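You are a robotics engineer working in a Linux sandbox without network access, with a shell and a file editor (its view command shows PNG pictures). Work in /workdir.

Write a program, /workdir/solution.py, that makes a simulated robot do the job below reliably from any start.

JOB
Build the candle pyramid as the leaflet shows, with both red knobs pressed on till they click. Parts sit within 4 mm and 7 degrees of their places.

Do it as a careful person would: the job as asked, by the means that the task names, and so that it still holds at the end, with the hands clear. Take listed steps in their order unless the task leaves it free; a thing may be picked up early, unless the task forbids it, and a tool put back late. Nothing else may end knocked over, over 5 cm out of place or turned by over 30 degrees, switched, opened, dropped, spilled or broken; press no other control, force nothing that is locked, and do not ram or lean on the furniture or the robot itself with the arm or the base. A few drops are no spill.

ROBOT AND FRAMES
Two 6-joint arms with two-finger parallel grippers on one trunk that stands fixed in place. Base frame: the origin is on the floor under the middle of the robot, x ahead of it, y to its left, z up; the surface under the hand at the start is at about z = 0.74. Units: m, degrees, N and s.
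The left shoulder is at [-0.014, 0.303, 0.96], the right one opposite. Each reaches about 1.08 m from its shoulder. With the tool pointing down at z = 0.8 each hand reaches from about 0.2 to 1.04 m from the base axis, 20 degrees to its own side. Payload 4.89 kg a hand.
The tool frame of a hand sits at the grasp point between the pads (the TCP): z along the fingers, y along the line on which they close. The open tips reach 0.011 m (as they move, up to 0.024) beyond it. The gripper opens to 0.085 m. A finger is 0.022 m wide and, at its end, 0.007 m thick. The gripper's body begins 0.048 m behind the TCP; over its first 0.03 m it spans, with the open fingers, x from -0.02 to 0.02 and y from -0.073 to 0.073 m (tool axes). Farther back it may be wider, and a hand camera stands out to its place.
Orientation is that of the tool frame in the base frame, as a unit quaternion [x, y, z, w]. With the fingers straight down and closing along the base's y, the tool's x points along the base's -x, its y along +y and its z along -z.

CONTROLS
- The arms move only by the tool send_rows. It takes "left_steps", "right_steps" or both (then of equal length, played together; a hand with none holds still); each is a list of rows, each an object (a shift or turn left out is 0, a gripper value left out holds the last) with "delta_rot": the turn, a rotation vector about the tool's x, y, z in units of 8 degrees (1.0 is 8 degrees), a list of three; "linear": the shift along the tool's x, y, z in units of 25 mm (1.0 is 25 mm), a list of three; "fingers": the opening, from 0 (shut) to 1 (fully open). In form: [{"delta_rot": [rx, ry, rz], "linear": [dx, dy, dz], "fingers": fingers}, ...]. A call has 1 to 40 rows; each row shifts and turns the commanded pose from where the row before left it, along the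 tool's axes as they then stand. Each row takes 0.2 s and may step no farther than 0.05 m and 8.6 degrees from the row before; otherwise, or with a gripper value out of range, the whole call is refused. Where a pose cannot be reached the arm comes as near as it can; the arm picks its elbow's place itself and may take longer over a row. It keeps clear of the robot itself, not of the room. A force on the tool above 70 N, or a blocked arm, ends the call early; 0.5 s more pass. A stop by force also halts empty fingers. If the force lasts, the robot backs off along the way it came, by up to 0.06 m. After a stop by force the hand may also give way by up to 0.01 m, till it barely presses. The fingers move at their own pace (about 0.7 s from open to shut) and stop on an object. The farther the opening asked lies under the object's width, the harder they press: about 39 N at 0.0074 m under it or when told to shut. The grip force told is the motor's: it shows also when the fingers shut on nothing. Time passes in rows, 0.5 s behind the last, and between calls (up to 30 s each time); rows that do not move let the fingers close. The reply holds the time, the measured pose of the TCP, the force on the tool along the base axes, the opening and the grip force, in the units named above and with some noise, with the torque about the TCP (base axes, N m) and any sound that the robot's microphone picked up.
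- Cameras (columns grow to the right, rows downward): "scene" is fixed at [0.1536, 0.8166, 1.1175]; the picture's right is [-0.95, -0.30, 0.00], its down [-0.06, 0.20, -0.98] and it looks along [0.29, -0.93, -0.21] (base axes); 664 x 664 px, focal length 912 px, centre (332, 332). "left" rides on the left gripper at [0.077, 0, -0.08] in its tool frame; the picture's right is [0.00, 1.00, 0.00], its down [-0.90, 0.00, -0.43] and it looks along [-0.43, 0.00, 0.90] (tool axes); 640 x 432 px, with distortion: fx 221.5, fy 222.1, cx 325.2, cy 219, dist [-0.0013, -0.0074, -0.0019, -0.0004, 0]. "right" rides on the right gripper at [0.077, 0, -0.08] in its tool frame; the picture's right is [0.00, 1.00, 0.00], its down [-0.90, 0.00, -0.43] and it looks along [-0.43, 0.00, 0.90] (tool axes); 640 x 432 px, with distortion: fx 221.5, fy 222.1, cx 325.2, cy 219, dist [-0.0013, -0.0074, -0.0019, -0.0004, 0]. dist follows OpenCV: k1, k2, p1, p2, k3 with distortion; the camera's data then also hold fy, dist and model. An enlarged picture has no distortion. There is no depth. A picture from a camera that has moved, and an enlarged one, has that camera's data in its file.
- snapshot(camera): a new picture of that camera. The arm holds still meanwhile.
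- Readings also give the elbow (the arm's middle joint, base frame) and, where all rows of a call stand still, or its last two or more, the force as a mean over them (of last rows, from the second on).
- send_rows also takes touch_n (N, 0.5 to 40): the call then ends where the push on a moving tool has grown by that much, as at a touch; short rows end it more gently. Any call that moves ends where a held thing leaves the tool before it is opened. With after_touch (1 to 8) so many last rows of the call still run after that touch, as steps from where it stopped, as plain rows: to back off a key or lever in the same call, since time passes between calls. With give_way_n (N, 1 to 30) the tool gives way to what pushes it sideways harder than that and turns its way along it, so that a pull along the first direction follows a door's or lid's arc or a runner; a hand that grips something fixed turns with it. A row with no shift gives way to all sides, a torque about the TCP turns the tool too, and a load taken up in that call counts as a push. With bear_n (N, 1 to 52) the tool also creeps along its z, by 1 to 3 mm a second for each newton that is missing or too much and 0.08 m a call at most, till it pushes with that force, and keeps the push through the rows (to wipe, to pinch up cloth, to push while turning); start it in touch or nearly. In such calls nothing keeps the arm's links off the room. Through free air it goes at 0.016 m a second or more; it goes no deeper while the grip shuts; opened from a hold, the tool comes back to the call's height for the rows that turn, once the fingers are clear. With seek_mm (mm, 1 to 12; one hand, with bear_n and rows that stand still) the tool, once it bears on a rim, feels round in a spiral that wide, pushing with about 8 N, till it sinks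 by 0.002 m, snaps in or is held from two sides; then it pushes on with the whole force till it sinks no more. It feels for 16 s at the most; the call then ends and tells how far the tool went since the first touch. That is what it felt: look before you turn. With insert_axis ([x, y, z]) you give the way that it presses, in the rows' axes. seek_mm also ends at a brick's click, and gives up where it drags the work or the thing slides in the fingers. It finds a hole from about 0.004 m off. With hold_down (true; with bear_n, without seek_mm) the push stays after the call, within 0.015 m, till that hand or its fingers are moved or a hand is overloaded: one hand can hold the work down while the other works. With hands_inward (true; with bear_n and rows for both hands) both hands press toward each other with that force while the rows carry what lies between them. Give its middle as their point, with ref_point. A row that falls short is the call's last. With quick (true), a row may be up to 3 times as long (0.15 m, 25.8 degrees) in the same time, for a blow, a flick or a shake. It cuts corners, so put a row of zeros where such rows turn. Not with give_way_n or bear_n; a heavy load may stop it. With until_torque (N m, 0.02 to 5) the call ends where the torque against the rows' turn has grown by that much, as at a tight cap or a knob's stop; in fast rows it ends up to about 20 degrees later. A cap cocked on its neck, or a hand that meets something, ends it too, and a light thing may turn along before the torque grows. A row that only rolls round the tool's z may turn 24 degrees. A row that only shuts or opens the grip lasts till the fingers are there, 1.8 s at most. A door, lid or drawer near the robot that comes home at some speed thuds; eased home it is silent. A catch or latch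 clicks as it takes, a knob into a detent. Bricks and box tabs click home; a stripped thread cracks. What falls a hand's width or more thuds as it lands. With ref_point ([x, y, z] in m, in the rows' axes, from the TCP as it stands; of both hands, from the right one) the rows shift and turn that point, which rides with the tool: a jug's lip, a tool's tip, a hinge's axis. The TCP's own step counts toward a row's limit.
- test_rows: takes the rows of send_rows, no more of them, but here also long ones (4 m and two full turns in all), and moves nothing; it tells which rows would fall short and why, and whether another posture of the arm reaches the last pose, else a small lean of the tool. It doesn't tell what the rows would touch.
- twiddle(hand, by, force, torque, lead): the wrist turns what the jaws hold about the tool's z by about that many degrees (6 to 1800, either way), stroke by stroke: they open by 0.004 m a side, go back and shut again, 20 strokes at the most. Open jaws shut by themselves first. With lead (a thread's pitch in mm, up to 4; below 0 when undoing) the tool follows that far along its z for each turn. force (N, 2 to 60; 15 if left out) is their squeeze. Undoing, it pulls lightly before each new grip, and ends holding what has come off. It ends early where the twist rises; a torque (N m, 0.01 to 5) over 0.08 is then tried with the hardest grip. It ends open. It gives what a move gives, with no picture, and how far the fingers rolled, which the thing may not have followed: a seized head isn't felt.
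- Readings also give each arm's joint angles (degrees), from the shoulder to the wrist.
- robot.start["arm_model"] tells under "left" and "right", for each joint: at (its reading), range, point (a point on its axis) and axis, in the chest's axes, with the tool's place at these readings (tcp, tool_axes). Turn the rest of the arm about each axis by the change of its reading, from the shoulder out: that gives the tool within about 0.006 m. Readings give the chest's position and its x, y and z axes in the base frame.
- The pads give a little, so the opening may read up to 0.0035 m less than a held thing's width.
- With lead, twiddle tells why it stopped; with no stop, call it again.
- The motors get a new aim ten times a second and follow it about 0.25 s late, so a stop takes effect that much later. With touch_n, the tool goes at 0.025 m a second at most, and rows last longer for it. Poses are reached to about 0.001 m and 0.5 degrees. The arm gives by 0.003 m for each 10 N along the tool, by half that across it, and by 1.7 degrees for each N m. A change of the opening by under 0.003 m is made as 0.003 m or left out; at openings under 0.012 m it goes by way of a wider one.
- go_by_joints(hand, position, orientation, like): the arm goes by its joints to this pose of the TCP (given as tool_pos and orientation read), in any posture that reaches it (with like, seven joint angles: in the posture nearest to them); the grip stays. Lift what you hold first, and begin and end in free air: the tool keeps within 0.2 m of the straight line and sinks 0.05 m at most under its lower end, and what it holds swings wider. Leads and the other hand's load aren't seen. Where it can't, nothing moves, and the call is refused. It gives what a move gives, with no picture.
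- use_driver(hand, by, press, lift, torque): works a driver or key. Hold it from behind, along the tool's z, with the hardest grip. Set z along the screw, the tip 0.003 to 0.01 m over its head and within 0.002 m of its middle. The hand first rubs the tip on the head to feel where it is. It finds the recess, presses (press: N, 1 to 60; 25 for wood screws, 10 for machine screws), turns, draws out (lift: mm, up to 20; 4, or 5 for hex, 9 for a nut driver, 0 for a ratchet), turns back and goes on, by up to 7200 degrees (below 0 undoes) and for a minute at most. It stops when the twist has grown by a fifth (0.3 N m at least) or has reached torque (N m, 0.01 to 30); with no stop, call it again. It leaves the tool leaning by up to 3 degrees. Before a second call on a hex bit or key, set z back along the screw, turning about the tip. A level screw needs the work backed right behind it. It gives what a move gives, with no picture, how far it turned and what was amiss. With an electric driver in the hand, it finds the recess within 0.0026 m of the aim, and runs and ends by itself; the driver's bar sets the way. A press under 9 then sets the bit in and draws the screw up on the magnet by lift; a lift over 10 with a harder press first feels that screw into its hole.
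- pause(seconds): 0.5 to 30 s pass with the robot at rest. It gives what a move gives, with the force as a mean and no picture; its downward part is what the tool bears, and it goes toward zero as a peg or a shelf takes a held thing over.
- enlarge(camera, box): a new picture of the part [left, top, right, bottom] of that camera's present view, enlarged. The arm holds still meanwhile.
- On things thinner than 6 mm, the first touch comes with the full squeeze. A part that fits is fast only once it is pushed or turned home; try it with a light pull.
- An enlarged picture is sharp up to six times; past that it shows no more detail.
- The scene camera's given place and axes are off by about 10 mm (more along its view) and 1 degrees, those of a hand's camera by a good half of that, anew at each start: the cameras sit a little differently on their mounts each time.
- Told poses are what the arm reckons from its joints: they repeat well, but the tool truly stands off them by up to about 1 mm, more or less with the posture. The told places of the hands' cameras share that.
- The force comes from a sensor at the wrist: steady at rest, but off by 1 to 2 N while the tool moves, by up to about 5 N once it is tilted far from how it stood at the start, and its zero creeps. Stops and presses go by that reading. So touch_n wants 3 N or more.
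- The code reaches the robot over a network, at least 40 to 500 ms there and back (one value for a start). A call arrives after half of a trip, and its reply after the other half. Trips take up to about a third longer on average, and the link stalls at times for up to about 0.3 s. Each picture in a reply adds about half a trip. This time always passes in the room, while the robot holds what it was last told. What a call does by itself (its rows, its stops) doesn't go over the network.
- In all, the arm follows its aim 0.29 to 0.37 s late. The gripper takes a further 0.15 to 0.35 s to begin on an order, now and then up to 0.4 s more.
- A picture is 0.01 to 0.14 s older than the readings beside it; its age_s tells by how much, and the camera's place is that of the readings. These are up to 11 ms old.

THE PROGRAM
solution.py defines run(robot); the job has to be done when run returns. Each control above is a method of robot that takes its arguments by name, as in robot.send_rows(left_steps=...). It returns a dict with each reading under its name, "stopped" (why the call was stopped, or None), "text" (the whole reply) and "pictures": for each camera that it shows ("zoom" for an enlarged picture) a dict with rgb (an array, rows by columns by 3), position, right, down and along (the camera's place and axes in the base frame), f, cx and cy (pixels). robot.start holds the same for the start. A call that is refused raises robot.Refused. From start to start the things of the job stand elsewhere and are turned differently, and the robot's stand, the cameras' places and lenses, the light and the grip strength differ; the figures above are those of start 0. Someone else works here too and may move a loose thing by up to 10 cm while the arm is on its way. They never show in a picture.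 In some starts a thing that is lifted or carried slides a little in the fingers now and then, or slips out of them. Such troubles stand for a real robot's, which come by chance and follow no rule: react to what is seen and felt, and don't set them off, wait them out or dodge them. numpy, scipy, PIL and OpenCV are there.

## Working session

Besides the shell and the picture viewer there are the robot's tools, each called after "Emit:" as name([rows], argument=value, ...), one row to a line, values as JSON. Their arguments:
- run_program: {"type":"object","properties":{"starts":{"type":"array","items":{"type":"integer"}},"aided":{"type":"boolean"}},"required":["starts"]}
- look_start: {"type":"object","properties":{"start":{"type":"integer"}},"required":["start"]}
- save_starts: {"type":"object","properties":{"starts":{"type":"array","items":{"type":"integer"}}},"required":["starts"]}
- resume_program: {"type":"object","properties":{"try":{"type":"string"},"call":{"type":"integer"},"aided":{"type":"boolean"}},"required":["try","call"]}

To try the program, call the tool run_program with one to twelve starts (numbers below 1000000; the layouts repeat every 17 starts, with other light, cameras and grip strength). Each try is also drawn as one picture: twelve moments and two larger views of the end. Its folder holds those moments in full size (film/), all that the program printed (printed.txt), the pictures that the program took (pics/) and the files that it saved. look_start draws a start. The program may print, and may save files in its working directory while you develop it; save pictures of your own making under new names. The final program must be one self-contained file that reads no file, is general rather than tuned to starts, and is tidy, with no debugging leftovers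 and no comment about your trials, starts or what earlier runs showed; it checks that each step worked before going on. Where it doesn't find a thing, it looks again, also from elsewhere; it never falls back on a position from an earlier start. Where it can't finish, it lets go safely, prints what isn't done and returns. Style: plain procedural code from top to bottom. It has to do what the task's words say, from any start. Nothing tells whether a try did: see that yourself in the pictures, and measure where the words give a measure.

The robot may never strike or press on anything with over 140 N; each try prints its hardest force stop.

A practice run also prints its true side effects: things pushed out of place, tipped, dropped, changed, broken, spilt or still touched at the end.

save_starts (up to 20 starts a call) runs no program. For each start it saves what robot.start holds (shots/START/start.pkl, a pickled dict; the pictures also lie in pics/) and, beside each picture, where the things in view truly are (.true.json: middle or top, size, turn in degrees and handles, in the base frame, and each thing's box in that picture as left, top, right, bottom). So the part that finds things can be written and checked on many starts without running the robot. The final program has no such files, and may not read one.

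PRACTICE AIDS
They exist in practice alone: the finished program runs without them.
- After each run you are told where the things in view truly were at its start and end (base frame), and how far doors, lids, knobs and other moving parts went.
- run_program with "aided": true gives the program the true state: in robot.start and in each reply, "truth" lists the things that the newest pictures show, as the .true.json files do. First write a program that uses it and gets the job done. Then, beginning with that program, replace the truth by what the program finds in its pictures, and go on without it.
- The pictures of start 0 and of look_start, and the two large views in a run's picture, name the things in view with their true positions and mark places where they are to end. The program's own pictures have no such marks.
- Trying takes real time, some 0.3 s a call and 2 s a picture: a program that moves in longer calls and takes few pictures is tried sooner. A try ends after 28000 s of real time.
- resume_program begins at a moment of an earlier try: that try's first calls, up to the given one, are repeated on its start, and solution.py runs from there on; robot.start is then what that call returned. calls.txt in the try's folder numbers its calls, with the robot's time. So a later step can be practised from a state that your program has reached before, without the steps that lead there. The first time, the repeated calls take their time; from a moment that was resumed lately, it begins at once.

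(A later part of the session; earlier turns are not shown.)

Emit:
run_program(starts=[1001,1002,1003,1004,1005,1006,1007,1008,1009,1010,1011,1012])

```text
start 1001: the program ran to its end; ended at 1451 s after 829 calls; force stops 0; side effects: none; picture: runs/067_start1001/film.png
truly, at the start (base frame, m): pyramid base middle [0.631, 0.053, 0.751], turned -127.0 degrees; thin candle middle [0.419, 0.212, 0.778], turned -44.0 degrees; thin candle middle [0.469, 0.164, 0.778], turned -44.0 degrees; thin candle middle [0.457, 0.252, 0.778], turned -44.0 degrees; thin candle middle [0.508, 0.204, 0.778], turned -44.0 degrees; turned pillar middle [0.478, 0.311, 0.814], turned -44.0 degrees; turned pillar middle [0.565, 0.228, 0.814], turned -44.0 degrees; wooden tree middle [0.331, 0.276, 0.752], turned 82.0 degrees; wooden snowman middle [0.383, 0.045, 0.751], turned -53.0 degrees; thin spindle middle [0.522, 0.27, 0.817], turned -44.0 degrees; white turntable middle [0.747, -0.143, 0.767], turned -36.0 degrees; green beam middle [0.73, -0.233, 0.764], turned -36.0 degrees; vane wheel middle [0.893, -0.141, 0.778], turned -36.0 degrees; round knob middle [0.81, -0.233, 0.768], turned 144.0 degrees; round knob middle [0.872, -0.298, 0.768], turned -5.0 degrees; green t-shirt middle [0.614, 0.416, 0.775], its own corners (two of the hem, then the upper outer ends) [[0.56, 0.332, 0.742], [0.634, 0.386, 0.741], [0.715, 0.417, 0.741], [0.521, 0.461, 0.741]], the middle of its top edge [0.655, 0.512, 0.748], 22% lying open
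truly, at the end (base frame, m): pyramid base middle [0.63, 0.053, 0.751], turned -126.0 degrees; thin candle middle [0.702, 0.064, 0.781], turned -38.0 degrees; thin candle middle [0.642, -0.019, 0.781], turned -62.0 degrees; thin candle middle [0.62, 0.124, 0.781], turned -61.0 degrees; thin candle middle [0.559, 0.042, 0.781], turned -76.0 degrees; turned pillar middle [0.589, -0.004, 0.816], turned -92.0 degrees; turned pillar middle [0.672, 0.109, 0.816], turned -62.0 degrees; wooden tree middle [0.602, 0.071, 0.791], turned -130.0 degrees; wooden snowman middle [0.657, 0.034, 0.791], turned -86.0 degrees; thin spindle middle [0.63, 0.053, 0.841], turned -62.0 degrees; white turntable middle [0.63, 0.053, 0.771], turned 56.0 degrees; green beam middle [0.631, 0.053, 0.866], turned 54.0 degrees; vane wheel middle [0.63, 0.053, 0.917], turned -18.0 degrees; round knob middle [0.672, 0.109, 0.883], turned 168.0 degrees; round knob middle [0.589, -0.004, 0.883], turned 18.0 degrees; green t-shirt middle [0.614, 0.416, 0.775], its own corners (two of the hem, then the upper outer ends) [[0.56, 0.332, 0.742], [0.634, 0.386, 0.741], [0.715, 0.417, 0.741], [0.521, 0.461, 0.741]], the middle of its top edge [0.655, 0.512, 0.748], 22% lying open
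The pyramid is built.

start 1002: the program ran to its end; ended at 1428 s after 921 calls; force stops 0; side effects: none; picture: runs/067_start1002/film.png
truly, at the start (base frame, m): pyramid base middle [0.65, 0.023, 0.751], turned -45.0 degrees; thin candle middle [0.401, 0.197, 0.778], turned -48.0 degrees; thin candle middle [0.448, 0.144, 0.778], turned -48.0 degrees; thin candle middle [0.443, 0.234, 0.778], turned -48.0 degrees; thin candle middle [0.489, 0.182, 0.778], turned -48.0 degrees; turned pillar middle [0.469, 0.29, 0.814], turned -48.0 degrees; turned pillar middle [0.549, 0.201, 0.814], turned -48.0 degrees; wooden tree middle [0.514, 0.066, 0.752], turned 101.0 degrees; wooden snowman middle [0.301, 0.244, 0.751], turned 37.0 degrees; thin spindle middle [0.509, 0.246, 0.817], turned -48.0 degrees; white turntable middle [0.748, -0.143, 0.767], turned -44.0 degrees; green beam middle [0.719, -0.23, 0.764], turned -44.0 degrees; vane wheel middle [0.915, -0.182, 0.778], turned -133.0 degrees; round knob middle [0.817, -0.321, 0.768], turned -65.0 degrees; round knob middle [0.798, -0.239, 0.768], turned 46.0 degrees; green t-shirt middle [0.614, 0.416, 0.775], its own corners (two of the hem, then the upper outer ends) [[0.56, 0.332, 0.742], [0.634, 0.386, 0.741], [0.715, 0.417, 0.741], [0.521, 0.461, 0.741]], the middle of its top edge [0.655, 0.512, 0.748], 22% lying open
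truly, at the end (base frame, m): pyramid base middle [0.65, 0.023, 0.751], turned -45.0 degrees; thin candle middle [0.65, 0.096, 0.781], turned -84.0 degrees; thin candle middle [0.722, 0.023, 0.781], turned -76.0 degrees; thin candle middle [0.578, 0.023, 0.781], turned -75.0 degrees; thin candle middle [0.65, -0.049, 0.781], turned -65.0 degrees; turned pillar middle [0.7, -0.026, 0.816], turned -90.0 degrees; turned pillar middle [0.6, 0.073, 0.816], turned -52.0 degrees; wooden tree middle [0.626, -0.001, 0.791], turned 61.0 degrees; wooden snowman middle [0.673, 0.046, 0.791], turned -4.0 degrees; thin spindle middle [0.649, 0.023, 0.841], turned -63.0 degrees; white turntable middle [0.65, 0.023, 0.771], turned -45.0 degrees; green beam middle [0.65, 0.024, 0.866], turned -45.0 degrees; vane wheel middle [0.65, 0.023, 0.917], turned -116.0 degrees; round knob middle [0.7, -0.026, 0.883], turned -34.0 degrees; round knob middle [0.6, 0.073, 0.883], turned 76.0 degrees; green t-shirt middle [0.614, 0.416, 0.775], its own corners (two of the hem, then the upper outer ends) [[0.56, 0.332, 0.742], [0.634, 0.386, 0.741], [0.715, 0.417, 0.741], [0.521, 0.461, 0.741]], the middle of its top edge [0.655, 0.512, 0.748], 22% lying open
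Setback: the beam slipped out of the fingers.
The pyramid is built.

start 1003: the program ran to its end; ended at 1287 s after 851 calls; force stops 0; side effects: none; picture: runs/067_start1003/film.png
truly, at the start (base frame, m): pyramid base middle [0.518, -0.315, 0.751], turned 41.0 degrees; thin candle middle [0.442, -0.045, 0.778], turned -90.0 degrees; thin candle middle [0.442, -0.115, 0.778], turned -90.0 degrees; thin candle middle [0.498, -0.045, 0.778], turned -90.0 degrees; thin candle middle [0.498, -0.115, 0.778], turned -90.0 degrees; turned pillar middle [0.555, -0.02, 0.814], turned -90.0 degrees; turned pillar middle [0.555, -0.14, 0.814], turned -90.0 degrees; wooden tree middle [0.302, -0.012, 0.752], turned 87.0 degrees; wooden snowman middle [0.652, -0.155, 0.751], turned 86.0 degrees; thin spindle middle [0.555, -0.08, 0.817], turned -90.0 degrees; white turntable middle [0.435, -0.535, 0.767], turned -90.0 degrees; green beam middle [0.352, -0.575, 0.764], turned -90.0 degrees; vane wheel middle [0.531, -0.691, 0.778], turned 93.0 degrees; round knob middle [0.395, -0.618, 0.768], turned 126.0 degrees; round knob middle [0.345, -0.697, 0.768], turned -114.0 degrees; green t-shirt middle [0.729, -0.04, 0.775], its own corners (two of the hem, then the upper outer ends) [[0.631, -0.061, 0.742], [0.721, -0.075, 0.741], [0.8, -0.11, 0.741], [0.694, 0.058, 0.741]], the middle of its top edge [0.826, -0.001, 0.748], 22% lying open
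truly, at the end (base frame, m): pyramid base middle [0.518, -0.315, 0.751], turned 41.0 degrees; thin candle middle [0.59, -0.32, 0.781], turned -112.0 degrees; thin candle middle [0.523, -0.243, 0.781], turned -97.0 degrees; thin candle middle [0.447, -0.31, 0.781], turned -135.0 degrees; thin candle middle [0.513, -0.387, 0.781], turned -136.0 degrees; turned pillar middle [0.571, -0.269, 0.816], turned -121.0 degrees; turned pillar middle [0.466, -0.361, 0.816], turned -112.0 degrees; wooden tree middle [0.497, -0.289, 0.791], turned -103.0 degrees; wooden snowman middle [0.539, -0.339, 0.791], turned 64.0 degrees; thin spindle middle [0.518, -0.314, 0.841], turned -110.0 degrees; white turntable middle [0.518, -0.314, 0.771], turned -140.0 degrees; green beam middle [0.518, -0.315, 0.866], turned 41.0 degrees; vane wheel middle [0.518, -0.314, 0.917], turned 150.0 degrees; round knob middle [0.466, -0.361, 0.883], turned 168.0 degrees; round knob middle [0.571, -0.269, 0.883], turned -44.0 degrees; large peg board middle [0.47, -0.605, 0.749], turned -90.0 degrees
The pyramid is built.

start 1004: the program ran to its end; ended at 1256 s after 821 calls; force stops 0; side effects: none; picture: runs/067_start1004/film.png
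truly, at the start (base frame, m): pyramid base middle [0.639, 0.068, 0.751], turned -53.0 degrees; thin candle middle [0.429, 0.209, 0.778], turned -45.0 degrees; thin candle middle [0.478, 0.159, 0.778], turned -45.0 degrees; thin candle middle [0.469, 0.248, 0.778], turned -45.0 degrees; thin candle middle [0.518, 0.198, 0.778], turned -45.0 degrees; turned pillar middle [0.492, 0.306, 0.814], turned -45.0 degrees; turned pillar middle [0.576, 0.22, 0.814], turned -45.0 degrees; wooden tree middle [0.388, 0.169, 0.778], turned -45.0 degrees; wooden snowman middle [0.437, 0.119, 0.777], turned -45.0 degrees; thin spindle middle [0.534, 0.263, 0.817], turned -45.0 degrees; white turntable middle [0.772, -0.127, 0.767], turned -48.0 degrees; green beam middle [0.737, -0.213, 0.764], turned -48.0 degrees; vane wheel middle [0.968, -0.19, 0.778], turned -121.0 degrees; round knob middle [0.816, -0.229, 0.768], turned 132.0 degrees; round knob middle [0.816, -0.311, 0.768], turned -80.0 degrees; green t-shirt middle [0.614, 0.416, 0.775], its own corners (two of the hem, then the upper outer ends) [[0.56, 0.332, 0.742], [0.634, 0.386, 0.741], [0.715, 0.417, 0.741], [0.521, 0.461, 0.741]], the middle of its top edge [0.655, 0.512, 0.748], 22% lying open
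truly, at the end (base frame, m): pyramid base middle [0.638, 0.068, 0.751], turned -53.0 degrees; thin candle middle [0.709, 0.057, 0.781], turned -42.0 degrees; thin candle middle [0.648, 0.139, 0.781], turned -25.0 degrees; thin candle middle [0.566, 0.078, 0.781], turned -57.0 degrees; thin candle middle [0.627, -0.004, 0.781], turned -64.0 degrees; turned pillar middle [0.68, 0.012, 0.816], turned -80.0 degrees; turned pillar middle [0.596, 0.124, 0.816], turned -42.0 degrees; wooden tree middle [0.611, 0.047, 0.791], turned -45.0 degrees; wooden snowman middle [0.664, 0.087, 0.791], turned -16.0 degrees; thin spindle middle [0.638, 0.067, 0.841], turned -69.0 degrees; white turntable middle [0.638, 0.067, 0.771], turned -53.0 degrees; green beam middle [0.638, 0.068, 0.866], turned -53.0 degrees; vane wheel middle [0.638, 0.067, 0.917], turned -89.0 degrees; round knob middle [0.596, 0.124, 0.883], turned 145.0 degrees; round knob middle [0.68, 0.012, 0.883], turned -59.0 degrees; green t-shirt middle [0.614, 0.416, 0.775], its own corners (two of the hem, then the upper outer ends) [[0.56, 0.332, 0.742], [0.634, 0.386, 0.741], [0.715, 0.417, 0.741], [0.521, 0.461, 0.741]], the middle of its top edge [0.655, 0.512, 0.748], 22% lying open
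The pyramid is built.

start 1005: the program ran to its end; ended at 1395 s after 852 calls; force stops 0; side effects: none; picture: runs/067_start1005/film.png
truly, at the start (base frame, m): pyramid base middle [0.729, 0.023, 0.751], turned -48.0 degrees; thin candle middle [0.521, 0.175, 0.778], turned -45.0 degrees; thin candle middle [0.571, 0.125, 0.778], turned -45.0 degrees; thin candle middle [0.561, 0.214, 0.778], turned -45.0 degrees; thin candle middle [0.61, 0.165, 0.778], turned -45.0 degrees; turned pillar middle [0.583, 0.272, 0.814], turned -45.0 degrees; turned pillar middle [0.668, 0.187, 0.814], turned -45.0 degrees; wooden tree middle [0.497, 0.008, 0.751], turned -58.0 degrees; wooden snowman middle [0.664, 0.111, 0.758], turned 53.0 degrees; thin spindle middle [0.626, 0.23, 0.817], turned -45.0 degrees; white turntable middle [0.865, -0.159, 0.767], turned -38.0 degrees; green beam middle [0.845, -0.248, 0.764], turned -38.0 degrees; vane wheel middle [1.057, -0.205, 0.778], turned 145.0 degrees; round knob middle [0.926, -0.251, 0.768], turned 142.0 degrees; round knob middle [0.953, -0.282, 0.768], turned -46.0 degrees; green t-shirt middle [0.72, 0.381, 0.775], its own corners (two of the hem, then the upper outer ends) [[0.667, 0.297, 0.742], [0.74, 0.35, 0.741], [0.821, 0.382, 0.741], [0.627, 0.426, 0.741]], the middle of its top edge [0.762, 0.477, 0.748], 22% lying open
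truly, at the end (base frame, m): pyramid base middle [0.728, 0.021, 0.751], turned -48.0 degrees; thin candle middle [0.8, 0.017, 0.78], turned -75.0 degrees; thin candle middle [0.732, 0.093, 0.781], turned -36.0 degrees; thin candle middle [0.724, -0.051, 0.781], turned -72.0 degrees; thin candle middle [0.656, 0.025, 0.781], turned -52.0 degrees; turned pillar middle [0.681, 0.073, 0.816], turned -52.0 degrees; turned pillar middle [0.775, -0.031, 0.816], turned -51.0 degrees; wooden tree middle [0.704, 0.0, 0.791], turned -156.0 degrees; wooden snowman middle [0.752, 0.044, 0.791], turned 106.0 degrees; thin spindle middle [0.728, 0.021, 0.841], turned -63.0 degrees; white turntable middle [0.728, 0.021, 0.771], turned -48.0 degrees; green beam middle [0.727, 0.021, 0.866], turned -48.0 degrees; vane wheel middle [0.728, 0.022, 0.917], turned 168.0 degrees; round knob middle [0.774, -0.031, 0.883], turned 153.0 degrees; round knob middle [0.681, 0.073, 0.883], turned -19.0 degrees
The pyramid is built.

start 1006: the program ran to its end; ended at 1670 s after 1055 calls; force stops 0; side effects: none; picture: runs/067_start1006/film.png
truly, at the start (base frame, m): pyramid base middle [0.751, 0.036, 0.751], turned 139.0 degrees; thin candle middle [0.503, 0.161, 0.778], turned -46.0 degrees; thin candle middle [0.551, 0.111, 0.778], turned -46.0 degrees; thin candle middle [0.543, 0.2, 0.778], turned -46.0 degrees; thin candle middle [0.591, 0.15, 0.778], turned -46.0 degrees; turned pillar middle [0.566, 0.258, 0.814], turned -46.0 degrees; turned pillar middle [0.65, 0.172, 0.814], turned -46.0 degrees; wooden tree middle [0.361, 0.117, 0.751], turned -65.0 degrees; wooden snowman middle [0.511, 0.071, 0.777], turned -46.0 degrees; thin spindle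 middle [0.608, 0.215, 0.817], turned -46.0 degrees; white turntable middle [0.804, -0.187, 0.767], turned -41.0 degrees; green beam middle [0.789, -0.289, 0.764], turned 134.0 degrees; vane wheel middle [0.95, -0.198, 0.778], turned -41.0 degrees; round knob middle [0.86, -0.282, 0.768], turned 139.0 degrees; round knob middle [0.905, -0.322, 0.768], turned 139.0 degrees; green t-shirt middle [0.685, 0.345, 0.775], its own corners (two of the hem, then the upper outer ends) [[0.631, 0.261, 0.742], [0.705, 0.315, 0.741], [0.786, 0.346, 0.741], [0.592, 0.39, 0.741]], the middle of its top edge [0.726, 0.442, 0.748], 22% lying open
truly, at the end (base frame, m): pyramid base middle [0.751, 0.036, 0.751], turned 139.0 degrees; thin candle middle [0.823, 0.041, 0.781], turned -54.0 degrees; thin candle middle [0.746, 0.108, 0.781], turned -52.0 degrees; thin candle middle [0.68, 0.031, 0.781], turned -68.0 degrees; thin candle middle [0.757, -0.036, 0.781], turned -44.0 degrees; turned pillar middle [0.699, 0.082, 0.816], turned -51.0 degrees; turned pillar middle [0.804, -0.01, 0.816], turned -55.0 degrees; wooden tree middle [0.728, 0.013, 0.791], turned 83.0 degrees; wooden snowman middle [0.774, 0.06, 0.791], turned -51.0 degrees; thin spindle middle [0.751, 0.037, 0.841], turned -60.0 degrees; white turntable middle [0.751, 0.036, 0.771], turned -44.0 degrees; green beam middle [0.751, 0.036, 0.866], turned 139.0 degrees; vane wheel middle [0.751, 0.037, 0.917], turned -41.0 degrees; round knob middle [0.804, -0.01, 0.883], turned 158.0 degrees; round knob middle [0.699, 0.082, 0.883], turned 158.0 degrees; green t-shirt middle [0.685, 0.345, 0.775], its own corners (two of the hem, then the upper outer ends) [[0.631, 0.261, 0.742], [0.705, 0.315, 0.741], [0.786, 0.346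, 0.741], [0.592, 0.39, 0.741]], the middle of its top edge [0.726, 0.442, 0.748], 22% lying open
Setback: the tree cannot be put in as it lies in the fingers.
Setback: the tree slipped out of the fingers.
Setback: the pillar slipped out of the fingers.
The pyramid is built.

start 1007: the program ran to its end; ended at 1249 s after 833 calls; force stops 0; side effects: none; picture: runs/067_start1007/film.png
truly, at the start (base frame, m): pyramid base middle [0.51, -0.359, 0.751], turned -73.0 degrees; thin candle middle [0.441, -0.095, 0.778], turned -94.0 degrees; thin candle middle [0.436, -0.165, 0.778], turned -94.0 degrees; thin candle middle [0.497, -0.099, 0.778], turned -94.0 degrees; thin candle middle [0.492, -0.169, 0.778], turned -94.0 degrees; turned pillar middle [0.555, -0.077, 0.814], turned -94.0 degrees; turned pillar middle [0.547, -0.197, 0.814], turned -94.0 degrees; wooden tree middle [0.52, -0.002, 0.751], turned -45.0 degrees; wooden snowman middle [0.299, -0.033, 0.751], turned -106.0 degrees; thin spindle middle [0.551, -0.137, 0.817], turned -94.0 degrees; white turntable middle [0.435, -0.585, 0.767], turned -90.0 degrees; green beam middle [0.352, -0.625, 0.764], turned -90.0 degrees; vane wheel middle [0.533, -0.766, 0.778], turned -15.0 degrees; round knob middle [0.4, -0.69, 0.768], turned 90.0 degrees; round knob middle [0.366, -0.773, 0.768], turned -167.0 degrees; small peg board middle [0.466, -0.132, 0.749], turned -94.0 degrees
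truly, at the end (base frame, m): pyramid base middle [0.511, -0.36, 0.751], turned -73.0 degrees; thin candle middle [0.545, -0.296, 0.781], turned -110.0 degrees; thin candle middle [0.575, -0.394, 0.781], turned -110.0 degrees; thin candle middle [0.448, -0.325, 0.781], turned -109.0 degrees; thin candle middle [0.477, -0.423, 0.781], turned -134.0 degrees; turned pillar middle [0.491, -0.293, 0.816], turned -110.0 degrees; turned pillar middle [0.531, -0.427, 0.816], turned -134.0 degrees; wooden tree middle [0.48, -0.368, 0.791], turned -20.0 degrees; wooden snowman middle [0.543, -0.35, 0.791], turned 145.0 degrees; thin spindle middle [0.511, -0.359, 0.841], turned -122.0 degrees; white turntable middle [0.511, -0.359, 0.771], turned -74.0 degrees; green beam middle [0.511, -0.36, 0.866], turned -73.0 degrees; vane wheel middle [0.511, -0.36, 0.917], turned 34.0 degrees; round knob middle [0.491, -0.293, 0.883], turned 137.0 degrees; round knob middle [0.531, -0.427, 0.883], turned -121.0 degrees; large peg board middle [0.47, -0.655, 0.749], turned -90.0 degrees
The pyramid is built.

start 1008: the program ran to its end; ended at 1918 s after 1038 calls; force stops 0; side effects: none; picture: runs/067_start1008/film.png
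truly, at the start (base frame, m): pyramid base middle [0.63, 0.21, 0.751], turned -50.0 degrees; thin candle middle [0.422, 0.365, 0.778], turned -49.0 degrees; thin candle middle [0.468, 0.312, 0.778], turned -49.0 degrees; thin candle middle [0.464, 0.402, 0.778], turned -49.0 degrees; thin candle middle [0.51, 0.349, 0.778], turned -49.0 degrees; turned pillar middle [0.49, 0.458, 0.814], turned -49.0 degrees; turned pillar middle [0.57, 0.368, 0.814], turned -49.0 degrees; wooden tree middle [0.345, 0.252, 0.752], turned 146.0 degrees; wooden snowman middle [0.489, 0.189, 0.751], turned 82.0 degrees; thin spindle middle [0.53, 0.413, 0.817], turned -49.0 degrees; white turntable middle [0.761, 0.01, 0.767], turned -38.0 degrees; green beam middle [0.741, -0.08, 0.764], turned -38.0 degrees; vane wheel middle [0.907, 0.007, 0.778], turned -38.0 degrees; round knob middle [0.875, -0.117, 0.768], turned -163.0 degrees; round knob middle [0.855, -0.172, 0.768], turned 86.0 degrees; small peg board middle [0.466, 0.357, 0.749], turned -49.0 degrees
truly, at the end (base frame, m): pyramid base middle [0.629, 0.209, 0.751], turned -50.0 degrees; thin candle middle [0.701, 0.202, 0.781], turned -80.0 degrees; thin candle middle [0.557, 0.216, 0.78], turned -63.0 degrees; thin candle middle [0.622, 0.137, 0.781], turned -76.0 degrees; thin candle middle [0.636, 0.281, 0.781], turned -42.0 degrees; turned pillar middle [0.584, 0.263, 0.816], turned -57.0 degrees; turned pillar middle [0.674, 0.155, 0.816], turned -66.0 degrees; wooden tree middle [0.603, 0.188, 0.791], turned 17.0 degrees; wooden snowman middle [0.654, 0.23, 0.791], turned -71.0 degrees; thin spindle middle [0.628, 0.209, 0.841], turned -69.0 degrees; white turntable middle [0.628, 0.209, 0.771], turned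 -51.0 degrees; green beam middle [0.629, 0.209, 0.866], turned -51.0 degrees; vane wheel middle [0.628, 0.209, 0.917], turned -15.0 degrees; round knob middle [0.584, 0.263, 0.883], turned 85.0 degrees; round knob middle [0.674, 0.155, 0.883], turned 110.0 degrees; small peg board middle [0.466, 0.357, 0.749], turned -49.0 degrees
Setback: the tree cannot be put in as it lies in the fingers.
Setback: the knob slipped out of the fingers.
The pyramid is built.

start 1009: the program ran to its end; ended at 1245 s after 853 calls; force stops 0; side effects: none; picture: runs/067_start1009/film.png
truly, at the start (base frame, m): pyramid base middle [0.676, 0.07, 0.751], turned 62.0 degrees; thin candle middle [0.39, 0.191, 0.778], turned -46.0 degrees; thin candle middle [0.439, 0.141, 0.778], turned -46.0 degrees; thin candle middle [0.43, 0.23, 0.778], turned -46.0 degrees; thin candle middle [0.479, 0.18, 0.778], turned -46.0 degrees; turned pillar middle [0.454, 0.288, 0.814], turned -46.0 degrees; turned pillar middle [0.538, 0.202, 0.814], turned -46.0 degrees; wooden tree middle [0.471, 0.04, 0.752], turned -140.0 degrees; wooden snowman middle [0.509, 0.055, 0.752], turned 54.0 degrees; thin spindle middle [0.496, 0.245, 0.817], turned -46.0 degrees; white turntable middle [0.782, -0.123, 0.767], turned -49.0 degrees; green beam middle [0.746, -0.208, 0.764], turned -49.0 degrees; vane wheel middle [0.996, -0.181, 0.778], turned -164.0 degrees; round knob middle [0.825, -0.225, 0.768], turned 131.0 degrees; round knob middle [0.846, -0.286, 0.768], turned -121.0 degrees; green t-shirt middle [0.614, 0.416, 0.775], its own corners (two of the hem, then the upper outer ends) [[0.56, 0.332, 0.742], [0.634, 0.386, 0.741], [0.715, 0.417, 0.741], [0.521, 0.461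, 0.741]], the middle of its top edge [0.655, 0.512, 0.748], 22% lying open
truly, at the end (base frame, m): pyramid base middle [0.675, 0.071, 0.751], turned 61.0 degrees; thin candle middle [0.745, 0.091, 0.781], turned -63.0 degrees; thin candle middle [0.695, 0.002, 0.781], turned -62.0 degrees; thin candle middle [0.606, 0.051, 0.781], turned -72.0 degrees; thin candle middle [0.655, 0.14, 0.781], turned -72.0 degrees; turned pillar middle [0.642, 0.009, 0.816], turned -63.0 degrees; turned pillar middle [0.709, 0.132, 0.816], turned -72.0 degrees; wooden tree middle [0.646, 0.086, 0.791], turned -35.0 degrees; wooden snowman middle [0.704, 0.055, 0.791], turned 80.0 degrees; thin spindle middle [0.675, 0.07, 0.841], turned -59.0 degrees; white turntable middle [0.675, 0.07, 0.771], turned -118.0 degrees; green beam middle [0.676, 0.07, 0.866], turned 61.0 degrees; vane wheel middle [0.675, 0.07, 0.917], turned -155.0 degrees; round knob middle [0.709, 0.132, 0.883], turned 163.0 degrees; round knob middle [0.642, 0.009, 0.883], turned -90.0 degrees; green t-shirt middle [0.614, 0.416, 0.775], its own corners (two of the hem, then the upper outer ends) [[0.56, 0.332, 0.742], [0.634, 0.386, 0.741], [0.715, 0.417, 0.741], [0.521, 0.461, 0.741]], the middle of its top edge [0.655, 0.512, 0.748], 22% lying open
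The pyramid is built.

start 1010: the program ran to its end; ended at 1596 s after 838 calls; force stops 0; side effects: none; picture: runs/067_start1010/film.png
truly, at the start (base frame, m): pyramid base middle [0.715, 0.106, 0.751], turned 58.0 degrees; thin candle middle [0.464, 0.242, 0.778], turned -45.0 degrees; thin candle middle [0.514, 0.193, 0.778], turned -45.0 degrees; thin candle middle [0.504, 0.282, 0.778], turned -45.0 degrees; thin candle middle [0.553, 0.232, 0.778], turned -45.0 degrees; turned pillar middle [0.526, 0.34, 0.814], turned -45.0 degrees; turned pillar middle [0.611, 0.255, 0.814], turned -45.0 degrees; wooden tree middle [0.42, 0.09, 0.751], turned 155.0 degrees; wooden snowman middle [0.321, 0.182, 0.752], turned 13.0 degrees; thin spindle middle [0.569, 0.297, 0.817], turned -45.0 degrees; white turntable middle [0.81, -0.085, 0.767], turned -45.0 degrees; green beam middle [0.78, -0.172, 0.764], turned -45.0 degrees; vane wheel middle [0.955, -0.104, 0.778], turned -45.0 degrees; round knob middle [0.916, -0.233, 0.768], turned 111.0 degrees; round knob middle [0.882, -0.261, 0.768], turned 32.0 degrees; green t-shirt middle [0.65, 0.451, 0.775], its own corners (two of the hem, then the upper outer ends) [[0.596, 0.367, 0.742], [0.669, 0.421, 0.741], [0.75, 0.452, 0.741], [0.556, 0.496, 0.741]], the middle of its top edge [0.691, 0.548, 0.748], 22% lying open
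truly, at the end (base frame, m): pyramid base middle [0.715, 0.106, 0.751], turned 58.0 degrees; thin candle middle [0.698, 0.176, 0.781], turned -73.0 degrees; thin candle middle [0.731, 0.035, 0.781], turned -50.0 degrees; thin candle middle [0.644, 0.09, 0.781], turned -74.0 degrees; thin candle middle [0.785, 0.122, 0.781], turned -50.0 degrees; turned pillar middle [0.751, 0.165, 0.816], turned -35.0 degrees; turned pillar middle [0.677, 0.047, 0.816], turned -50.0 degrees; wooden tree middle [0.686, 0.123, 0.791], turned -151.0 degrees; wooden snowman middle [0.742, 0.088, 0.791], turned -9.0 degrees; thin spindle middle [0.714, 0.105, 0.841], turned -61.0 degrees; white turntable middle [0.714, 0.106, 0.771], turned -121.0 degrees; green beam middle [0.715, 0.106, 0.866], turned 58.0 degrees; vane wheel middle [0.714, 0.105, 0.917], turned -14.0 degrees; round knob middle [0.751, 0.165, 0.883], turned 139.0 degrees; round knob middle [0.677, 0.047, 0.883], turned 60.0 degrees; green t-shirt middle [0.65, 0.451, 0.775], its own corners (two of the hem, then the upper outer ends) [[0.596, 0.367, 0.742], [0.669, 0.421, 0.741], [0.75, 0.452, 0.741], [0.556, 0.496, 0.741]], the middle of its top edge [0.691, 0.548, 0.748], 22% lying open
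The pyramid is built.

start 1011: the program ran to its end; ended at 1301 s after 857 calls; force stops 0; side effects: none; picture: runs/067_start1011/film.png
truly, at the start (base frame, m): pyramid base middle [0.651, 0.062, 0.751], turned -158.0 degrees; thin candle middle [0.401, 0.214, 0.778], turned -48.0 degrees; thin candle middle [0.448, 0.162, 0.778], turned -48.0 degrees; thin candle middle [0.443, 0.252, 0.778], turned -48.0 degrees; thin candle middle [0.49, 0.199, 0.778], turned -48.0 degrees; turned pillar middle [0.469, 0.308, 0.814], turned -48.0 degrees; turned pillar middle [0.549, 0.218, 0.814], turned -48.0 degrees; wooden tree middle [0.565, 0.315, 0.753], turned 130.0 degrees; wooden snowman middle [0.465, 0.045, 0.751], turned 44.0 degrees; thin spindle middle [0.509, 0.263, 0.817], turned -48.0 degrees; white turntable middle [0.772, -0.126, 0.767], turned -55.0 degrees; green beam middle [0.789, -0.301, 0.764], turned 129.0 degrees; vane wheel middle [0.911, -0.171, 0.778], turned -55.0 degrees; round knob middle [0.804, -0.232, 0.768], turned 125.0 degrees; round knob middle [0.859, -0.28, 0.768], turned -155.0 degrees; green t-shirt middle [0.614, 0.416, 0.775], its own corners (two of the hem, then the upper outer ends) [[0.56, 0.332, 0.742], [0.634, 0.386, 0.741], [0.715, 0.417, 0.741], [0.521, 0.461, 0.741]], the middle of its top edge [0.655, 0.512, 0.748], 22% lying open
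truly, at the end (base frame, m): pyramid base middle [0.65, 0.062, 0.751], turned -158.0 degrees; thin candle middle [0.717, 0.034, 0.781], turned -45.0 degrees; thin candle middle [0.622, -0.004, 0.781], turned -69.0 degrees; thin candle middle [0.679, 0.128, 0.781], turned -68.0 degrees; thin candle middle [0.584, 0.09, 0.781], turned -69.0 degrees; turned pillar middle [0.716, 0.088, 0.816], turned -60.0 degrees; turned pillar middle [0.586, 0.036, 0.816], turned -84.0 degrees; wooden tree middle [0.638, 0.092, 0.791], turned 63.0 degrees; wooden snowman middle [0.663, 0.031, 0.791], turned 29.0 degrees; thin spindle middle [0.65, 0.062, 0.841], turned -72.0 degrees; white turntable middle [0.651, 0.062, 0.771], turned 22.0 degrees; green beam middle [0.651, 0.062, 0.866], turned -158.0 degrees; vane wheel middle [0.65, 0.061, 0.917], turned -50.0 degrees; round knob middle [0.586, 0.036, 0.883], turned 147.0 degrees; round knob middle [0.716, 0.088, 0.883], turned -118.0 degrees; green t-shirt middle [0.614, 0.416, 0.775], its own corners (two of the hem, then the upper outer ends) [[0.56, 0.332, 0.742], [0.634, 0.386, 0.741], [0.715, 0.417, 0.741], [0.521, 0.461, 0.741]], the middle of its top edge [0.655, 0.512, 0.748], 22% lying open
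The pyramid is built.

start 1012: the program ran to its end; ended at 1850 s after 953 calls; force stops 0; side effects: none; picture: runs/067_start1012/film.png
truly, at the start (base frame, m): pyramid base middle [0.682, 0.018, 0.751], turned -40.0 degrees; thin candle middle [0.463, 0.185, 0.778], turned -44.0 degrees; thin candle middle [0.513, 0.136, 0.778], turned -44.0 degrees; thin candle middle [0.502, 0.225, 0.778], turned -44.0 degrees; thin candle middle [0.552, 0.177, 0.778], turned -44.0 degrees; turned pillar middle [0.524, 0.284, 0.814], turned -44.0 degrees; turned pillar middle [0.61, 0.2, 0.814], turned -44.0 degrees; wooden tree middle [0.565, 0.061, 0.751], turned -2.0 degrees; wooden snowman middle [0.474, 0.095, 0.777], turned -44.0 degrees; thin spindle middle [0.567, 0.242, 0.817], turned -44.0 degrees; white turntable middle [0.811, -0.156, 0.767], turned -48.0 degrees; green beam middle [0.776, -0.241, 0.764], turned -48.0 degrees; vane wheel middle [1.004, -0.221, 0.778], turned 148.0 degrees; round knob middle [0.845, -0.242, 0.768], turned -47.0 degrees; round knob middle [0.895, -0.302, 0.768], turned 132.0 degrees; green t-shirt middle [0.65, 0.381, 0.775], its own corners (two of the hem, then the upper outer ends) [[0.596, 0.297, 0.742], [0.669, 0.35, 0.741], [0.75, 0.382, 0.741], [0.556, 0.426, 0.741]], the middle of its top edge [0.691, 0.477, 0.748], 22% lying open
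truly, at the end (base frame, m): pyramid base middle [0.682, 0.018, 0.751], turned -40.0 degrees; thin candle middle [0.676, 0.09, 0.781], turned -65.0 degrees; thin candle middle [0.754, 0.024, 0.781], turned -42.0 degrees; thin candle middle [0.689, -0.054, 0.781], turned -80.0 degrees; thin candle middle [0.61, 0.011, 0.781], turned -42.0 degrees; turned pillar middle [0.628, 0.062, 0.816], turned -80.0 degrees; turned pillar middle [0.735, -0.028, 0.816], turned -57.0 degrees; wooden tree middle [0.751, 0.002, 0.771], turned -44.0 degrees; wooden snowman middle [0.599, -0.118, 0.751], turned -169.0 degrees; thin spindle middle [0.567, 0.242, 0.817], turned -44.0 degrees; white turntable middle [0.681, 0.018, 0.771], turned -39.0 degrees; green beam middle [0.776, -0.241, 0.764], turned -48.0 degrees; vane wheel middle [1.004, -0.221, 0.778], turned 148.0 degrees; round knob middle [0.845, -0.242, 0.768], turned -47.0 degrees; round knob middle [0.895, -0.302, 0.768], turned 132.0 degrees; green t-shirt middle [0.65, 0.381, 0.775], its own corners (two of the hem, then the upper outer ends) [[0.596, 0.297, 0.742], [0.669, 0.35, 0.741], [0.75, 0.382, 0.741], [0.556, 0.426, 0.741]], the middle of its top edge [0.691, 0.477, 0.748], 22% lying open
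Setback: the snowman cannot be put in as it lies in the fingers.
Setback: the fingers did not get round the tree.
Setback: the snowman cannot be got at.
Setback: the snowman cannot be got at.
Setback: the snowman cannot be got at.
Setback: the snowman cannot be got at.
Not done: tree or snowman not in place, tree or snowman not in place, spindle not in place, beam not in place, knob not in place, knob not in place, wheel not in place.
```

```bash
cd /workdir; ls; cmp solution.py bak/067/solution.py && echo same; wc -l solution.py; ls runs | tail -15; ls runs/067_start1012; cat runs/067_start1012/printed.txt
```

```text
__pycache__
bak
dev
mont.py
pics
runs
shots
solution.py
start0
v
same
2114 solution.py
066_start523
066_start525
066_start526
067_start1001
067_start1002
067_start1003
067_start1004
067_start1005
067_start1006
067_start1007
067_start1008
067_start1009
067_start1010
067_start1011
067_start1012
calls.txt
film
film.png
pics
printed.txt
solution.py
Setback: the snowman cannot be put in as it lies in the fingers.
Setback: the fingers did not get round the tree.
Setback: the snowman cannot be got at.
Setback: the snowman cannot be got at.
Setback: the snowman cannot be got at.
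Setback: the snowman cannot be got at.
Not done: tree or snowman not in place, tree or snowman not in place, spindle not in place, beam not in place, knob not in place, knob not in place, wheel not in place.
```

View /workdir/runs/067_start1012/film.png

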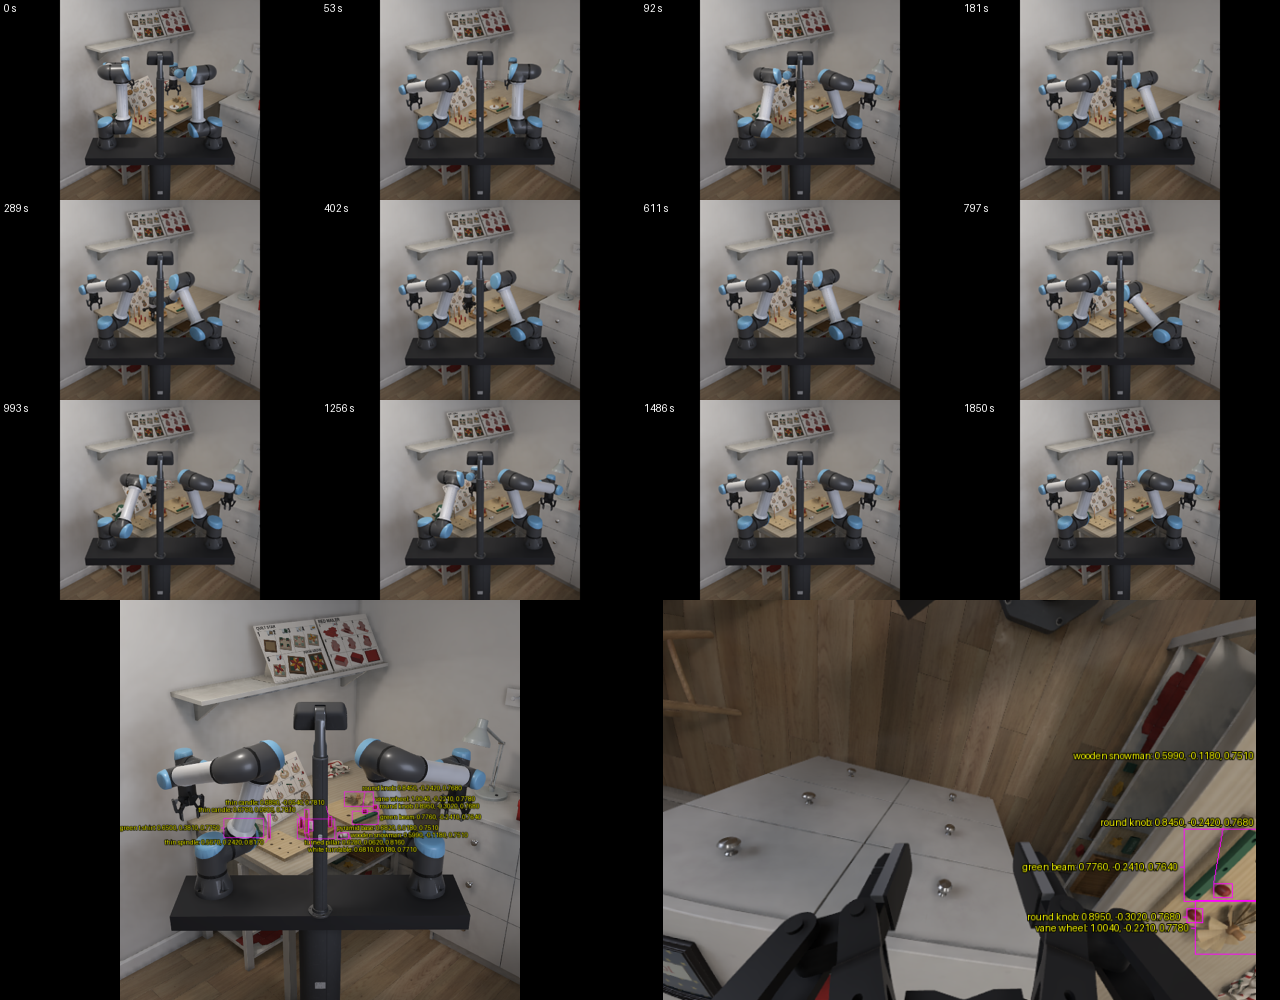

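```bash
cd /workdir; ls runs/067_start1012/pics | grep png | wc -l; ls runs/067_start1012/pics | grep png | tr '\n' ' '; wc -l runs/067_start1012/calls.txt; cat mont.py; wc -l dev/*.py
```

```text
191
000_left.png 000_right.png 000_scene.png 003_zoom.png 009_zoom.png 013_zoom.png 016_zoom.png 020_zoom.png 024_zoom.png 027_zoom.png 031_zoom.png 035_zoom.png 039_zoom.png 042_zoom.png 046_zoom.png 049_zoom.png 055_zoom.png 059_zoom.png 063_zoom.png 067_zoom.png 070_zoom.png 074_zoom.png 077_zoom.png 081_zoom.png 085_zoom.png 088_zoom.png 092_zoom.png 099_zoom.png 1001_zoom.png 1004_zoom.png 1010_zoom.png 1013_zoom.png 102_zoom.png 116_zoom.png 119_zoom.png 122_zoom.png 133_zoom.png 136_zoom.png 141_zoom.png 144_zoom.png 159_zoom.png 162_zoom.png 165_zoom.png 187_zoom.png 191_zoom.png 194_zoom.png 197_zoom.png 202_zoom.png 205_zoom.png 217_zoom.png 231_zoom.png 234_zoom.png 248_zoom.png 252_zoom.png 255_zoom.png 278_zoom.png 282_zoom.png 285_zoom.png 288_zoom.png 292_zoom.png 295_zoom.png 310_zoom.png 313_zoom.png 317_zoom.png 342_zoom.png 345_zoom.png 350_zoom.png 353_zoom.png 366_zoom.png 370_zoom.png 373_zoom.png 401_zoom.png 404_zoom.png 408_zoom.png 412_zoom.png 425_zoom.png 428_zoom.png 431_zoom.png 456_zoom.png 459_zoom.png 463_zoom.png 466_zoom.png 481_zoom.png 484_zoom.png 487_zoom.png 512_zoom.png 515_zoom.png 519_zoom.png 522_zoom.png 536_zoom.png 539_zoom.png 542_zoom.png 565_zoom.png 568_zoom.png 572_zoom.png 575_zoom.png 588_zoom.png 591_zoom.png 594_zoom.png 622_zoom.png 625_zoom.png 630_zoom.png 633_zoom.png 636_zoom.png 640_zoom.png 643_zoom.png 646_zoom.png 649_zoom.png 652_zoom.png 655_zoom.png 658_zoom.png 661_zoom.png 665_zoom.png 668_zoom.png 681_zoom.png 684_zoom.png 687_zoom.png 690_zoom.png 702_zoom.png 713_zoom.png 716_zoom.png 719_zoom.png 722_zoom.png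 735_zoom.png 738_zoom.png 741_zoom.png 746_zoom.png 758_zoom.png 761_zoom.png 764_zoom.png 768_zoom.png 773_zoom.png 776_zoom.png 779_zoom.png 782_zoom.png 785_zoom.png 788_zoom.png 792_zoom.png 795_zoom.png 809_zoom.png 812_zoom.png 815_zoom.png 818_zoom.png 835_zoom.png 838_zoom.png 841_zoom.png 844_zoom.png 850_zoom.png 853_zoom.png 856_zoom.png 859_zoom.png 862_zoom.png 865_zoom.png 868_zoom.png 871_zoom.png 874_zoom.png 880_zoom.png 883_zoom.png 887_zoom.png 890_zoom.png 893_zoom.png 896_zoom.png 901_zoom.png 904_zoom.png 907_zoom.png 910_zoom.png 913_zoom.png 916_zoom.png 922_zoom.png 925_zoom.png 929_zoom.png 932_zoom.png 935_zoom.png 938_zoom.png 943_zoom.png 946_zoom.png 949_zoom.png 952_zoom.png 955_zoom.png 958_zoom.png 961_zoom.png 967_zoom.png 970_zoom.png 975_zoom.png 978_zoom.png 981_zoom.png 984_zoom.png 989_zoom.png 992_zoom.png 995_zoom.png 998_zoom.png 953 runs/067_start1012/calls.txt
import sys, cv2, numpy as np
def mont(files, out, cols=3, w=640, labels=None):
    ims=[]
    for i,f in enumerate(files):
        im=cv2.imread(f) if isinstance(f,str) else f
        h=int(im.shape[0]*w/im.shape[1]); im=cv2.resize(im,(w,h),interpolation=cv2.INTER_AREA if w<im.shape[1] else cv2.INTER_CUBIC)
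        lab = labels[i] if labels else (f[-40:] if isinstance(f,str) else str(i))
        cv2.putText(im,lab,(4,14),0,0.45,(0,255,255),1)
        ims.append(im)
    H=max(i.shape[0] for i in ims)
    ims=[cv2.copyMakeBorder(i,0,H-i.shape[0],0,0,0) for i in ims]
    while len(ims)%cols: ims.append(np.zeros_like(ims[0]))
    cv2.imwrite(out,np.vstack([np.hstack(ims[i:i+cols]) for i in range(0,len(ims),cols)]))
if __name__=='__main__':
    mont(sys.argv[4:],sys.argv[1],int(sys.argv[2]),int(sys.argv[3]))
   114 dev/a_head.py
   175 dev/b_shapes.py
   177 dev/c_arm.py
   167 dev/d_see.py
    52 dev/dev.py
    15 dev/drop.py
   396 dev/e_find.py
    14 dev/ex4.py
    32 dev/ex5.py
   334 dev/f_plan.py
    13 dev/final.py
   111 dev/g_start.py
   110 dev/h_work.py
   243 dev/i_hands.py
   325 dev/j_build.py
    21 dev/lint.py
    84 dev/off.py
     9 dev/ov.py
    21 dev/peek.py
    16 dev/st1.py
    19 dev/st2.py
     7 dev/sub.py
    23 dev/t10.py
    19 dev/t11.py
    12 dev/t12.py
    15 dev/t13.py
    19 dev/t14.py
     7 dev/t15.py
     6 dev/t16.py
    27 dev/t17.py
    13 dev/t18.py
    34 dev/t19.py
    27 dev/t20.py
     4 dev/t21.py
    25 dev/t22.py
    28 dev/t23.py
     9 dev/t24.py
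    11 dev/t25.py
    26 dev/t26.py
    10 dev/t27.py
    19 dev/t28.py
    16 dev/t29.py
     8 dev/t30.py
    24 dev/t31.py
    17 dev/t32.py
    21 dev/t33.py
    21 dev/t40.py
     6 dev/t41.py
    10 dev/t42.py
    13 dev/t43.py
    14 dev/t44.py
     8 dev/t45.py
    14 dev/t46.py
    15 dev/t5.py
    20 dev/t50.py
    22 dev/t51.py
    16 dev/t52.py
    21 dev/t53.py
    16 dev/t54.py
    22 dev/t55.py
    31 dev/t56.py
    12 dev/t57.py
    16 dev/t58.py
    22 dev/t59.py
    15 dev/t6.py
    14 dev/t60.py
    10 dev/t61.py
    11 dev/t7.py
    15 dev/t8.py
    24 dev/t9.py
  3263 total
```

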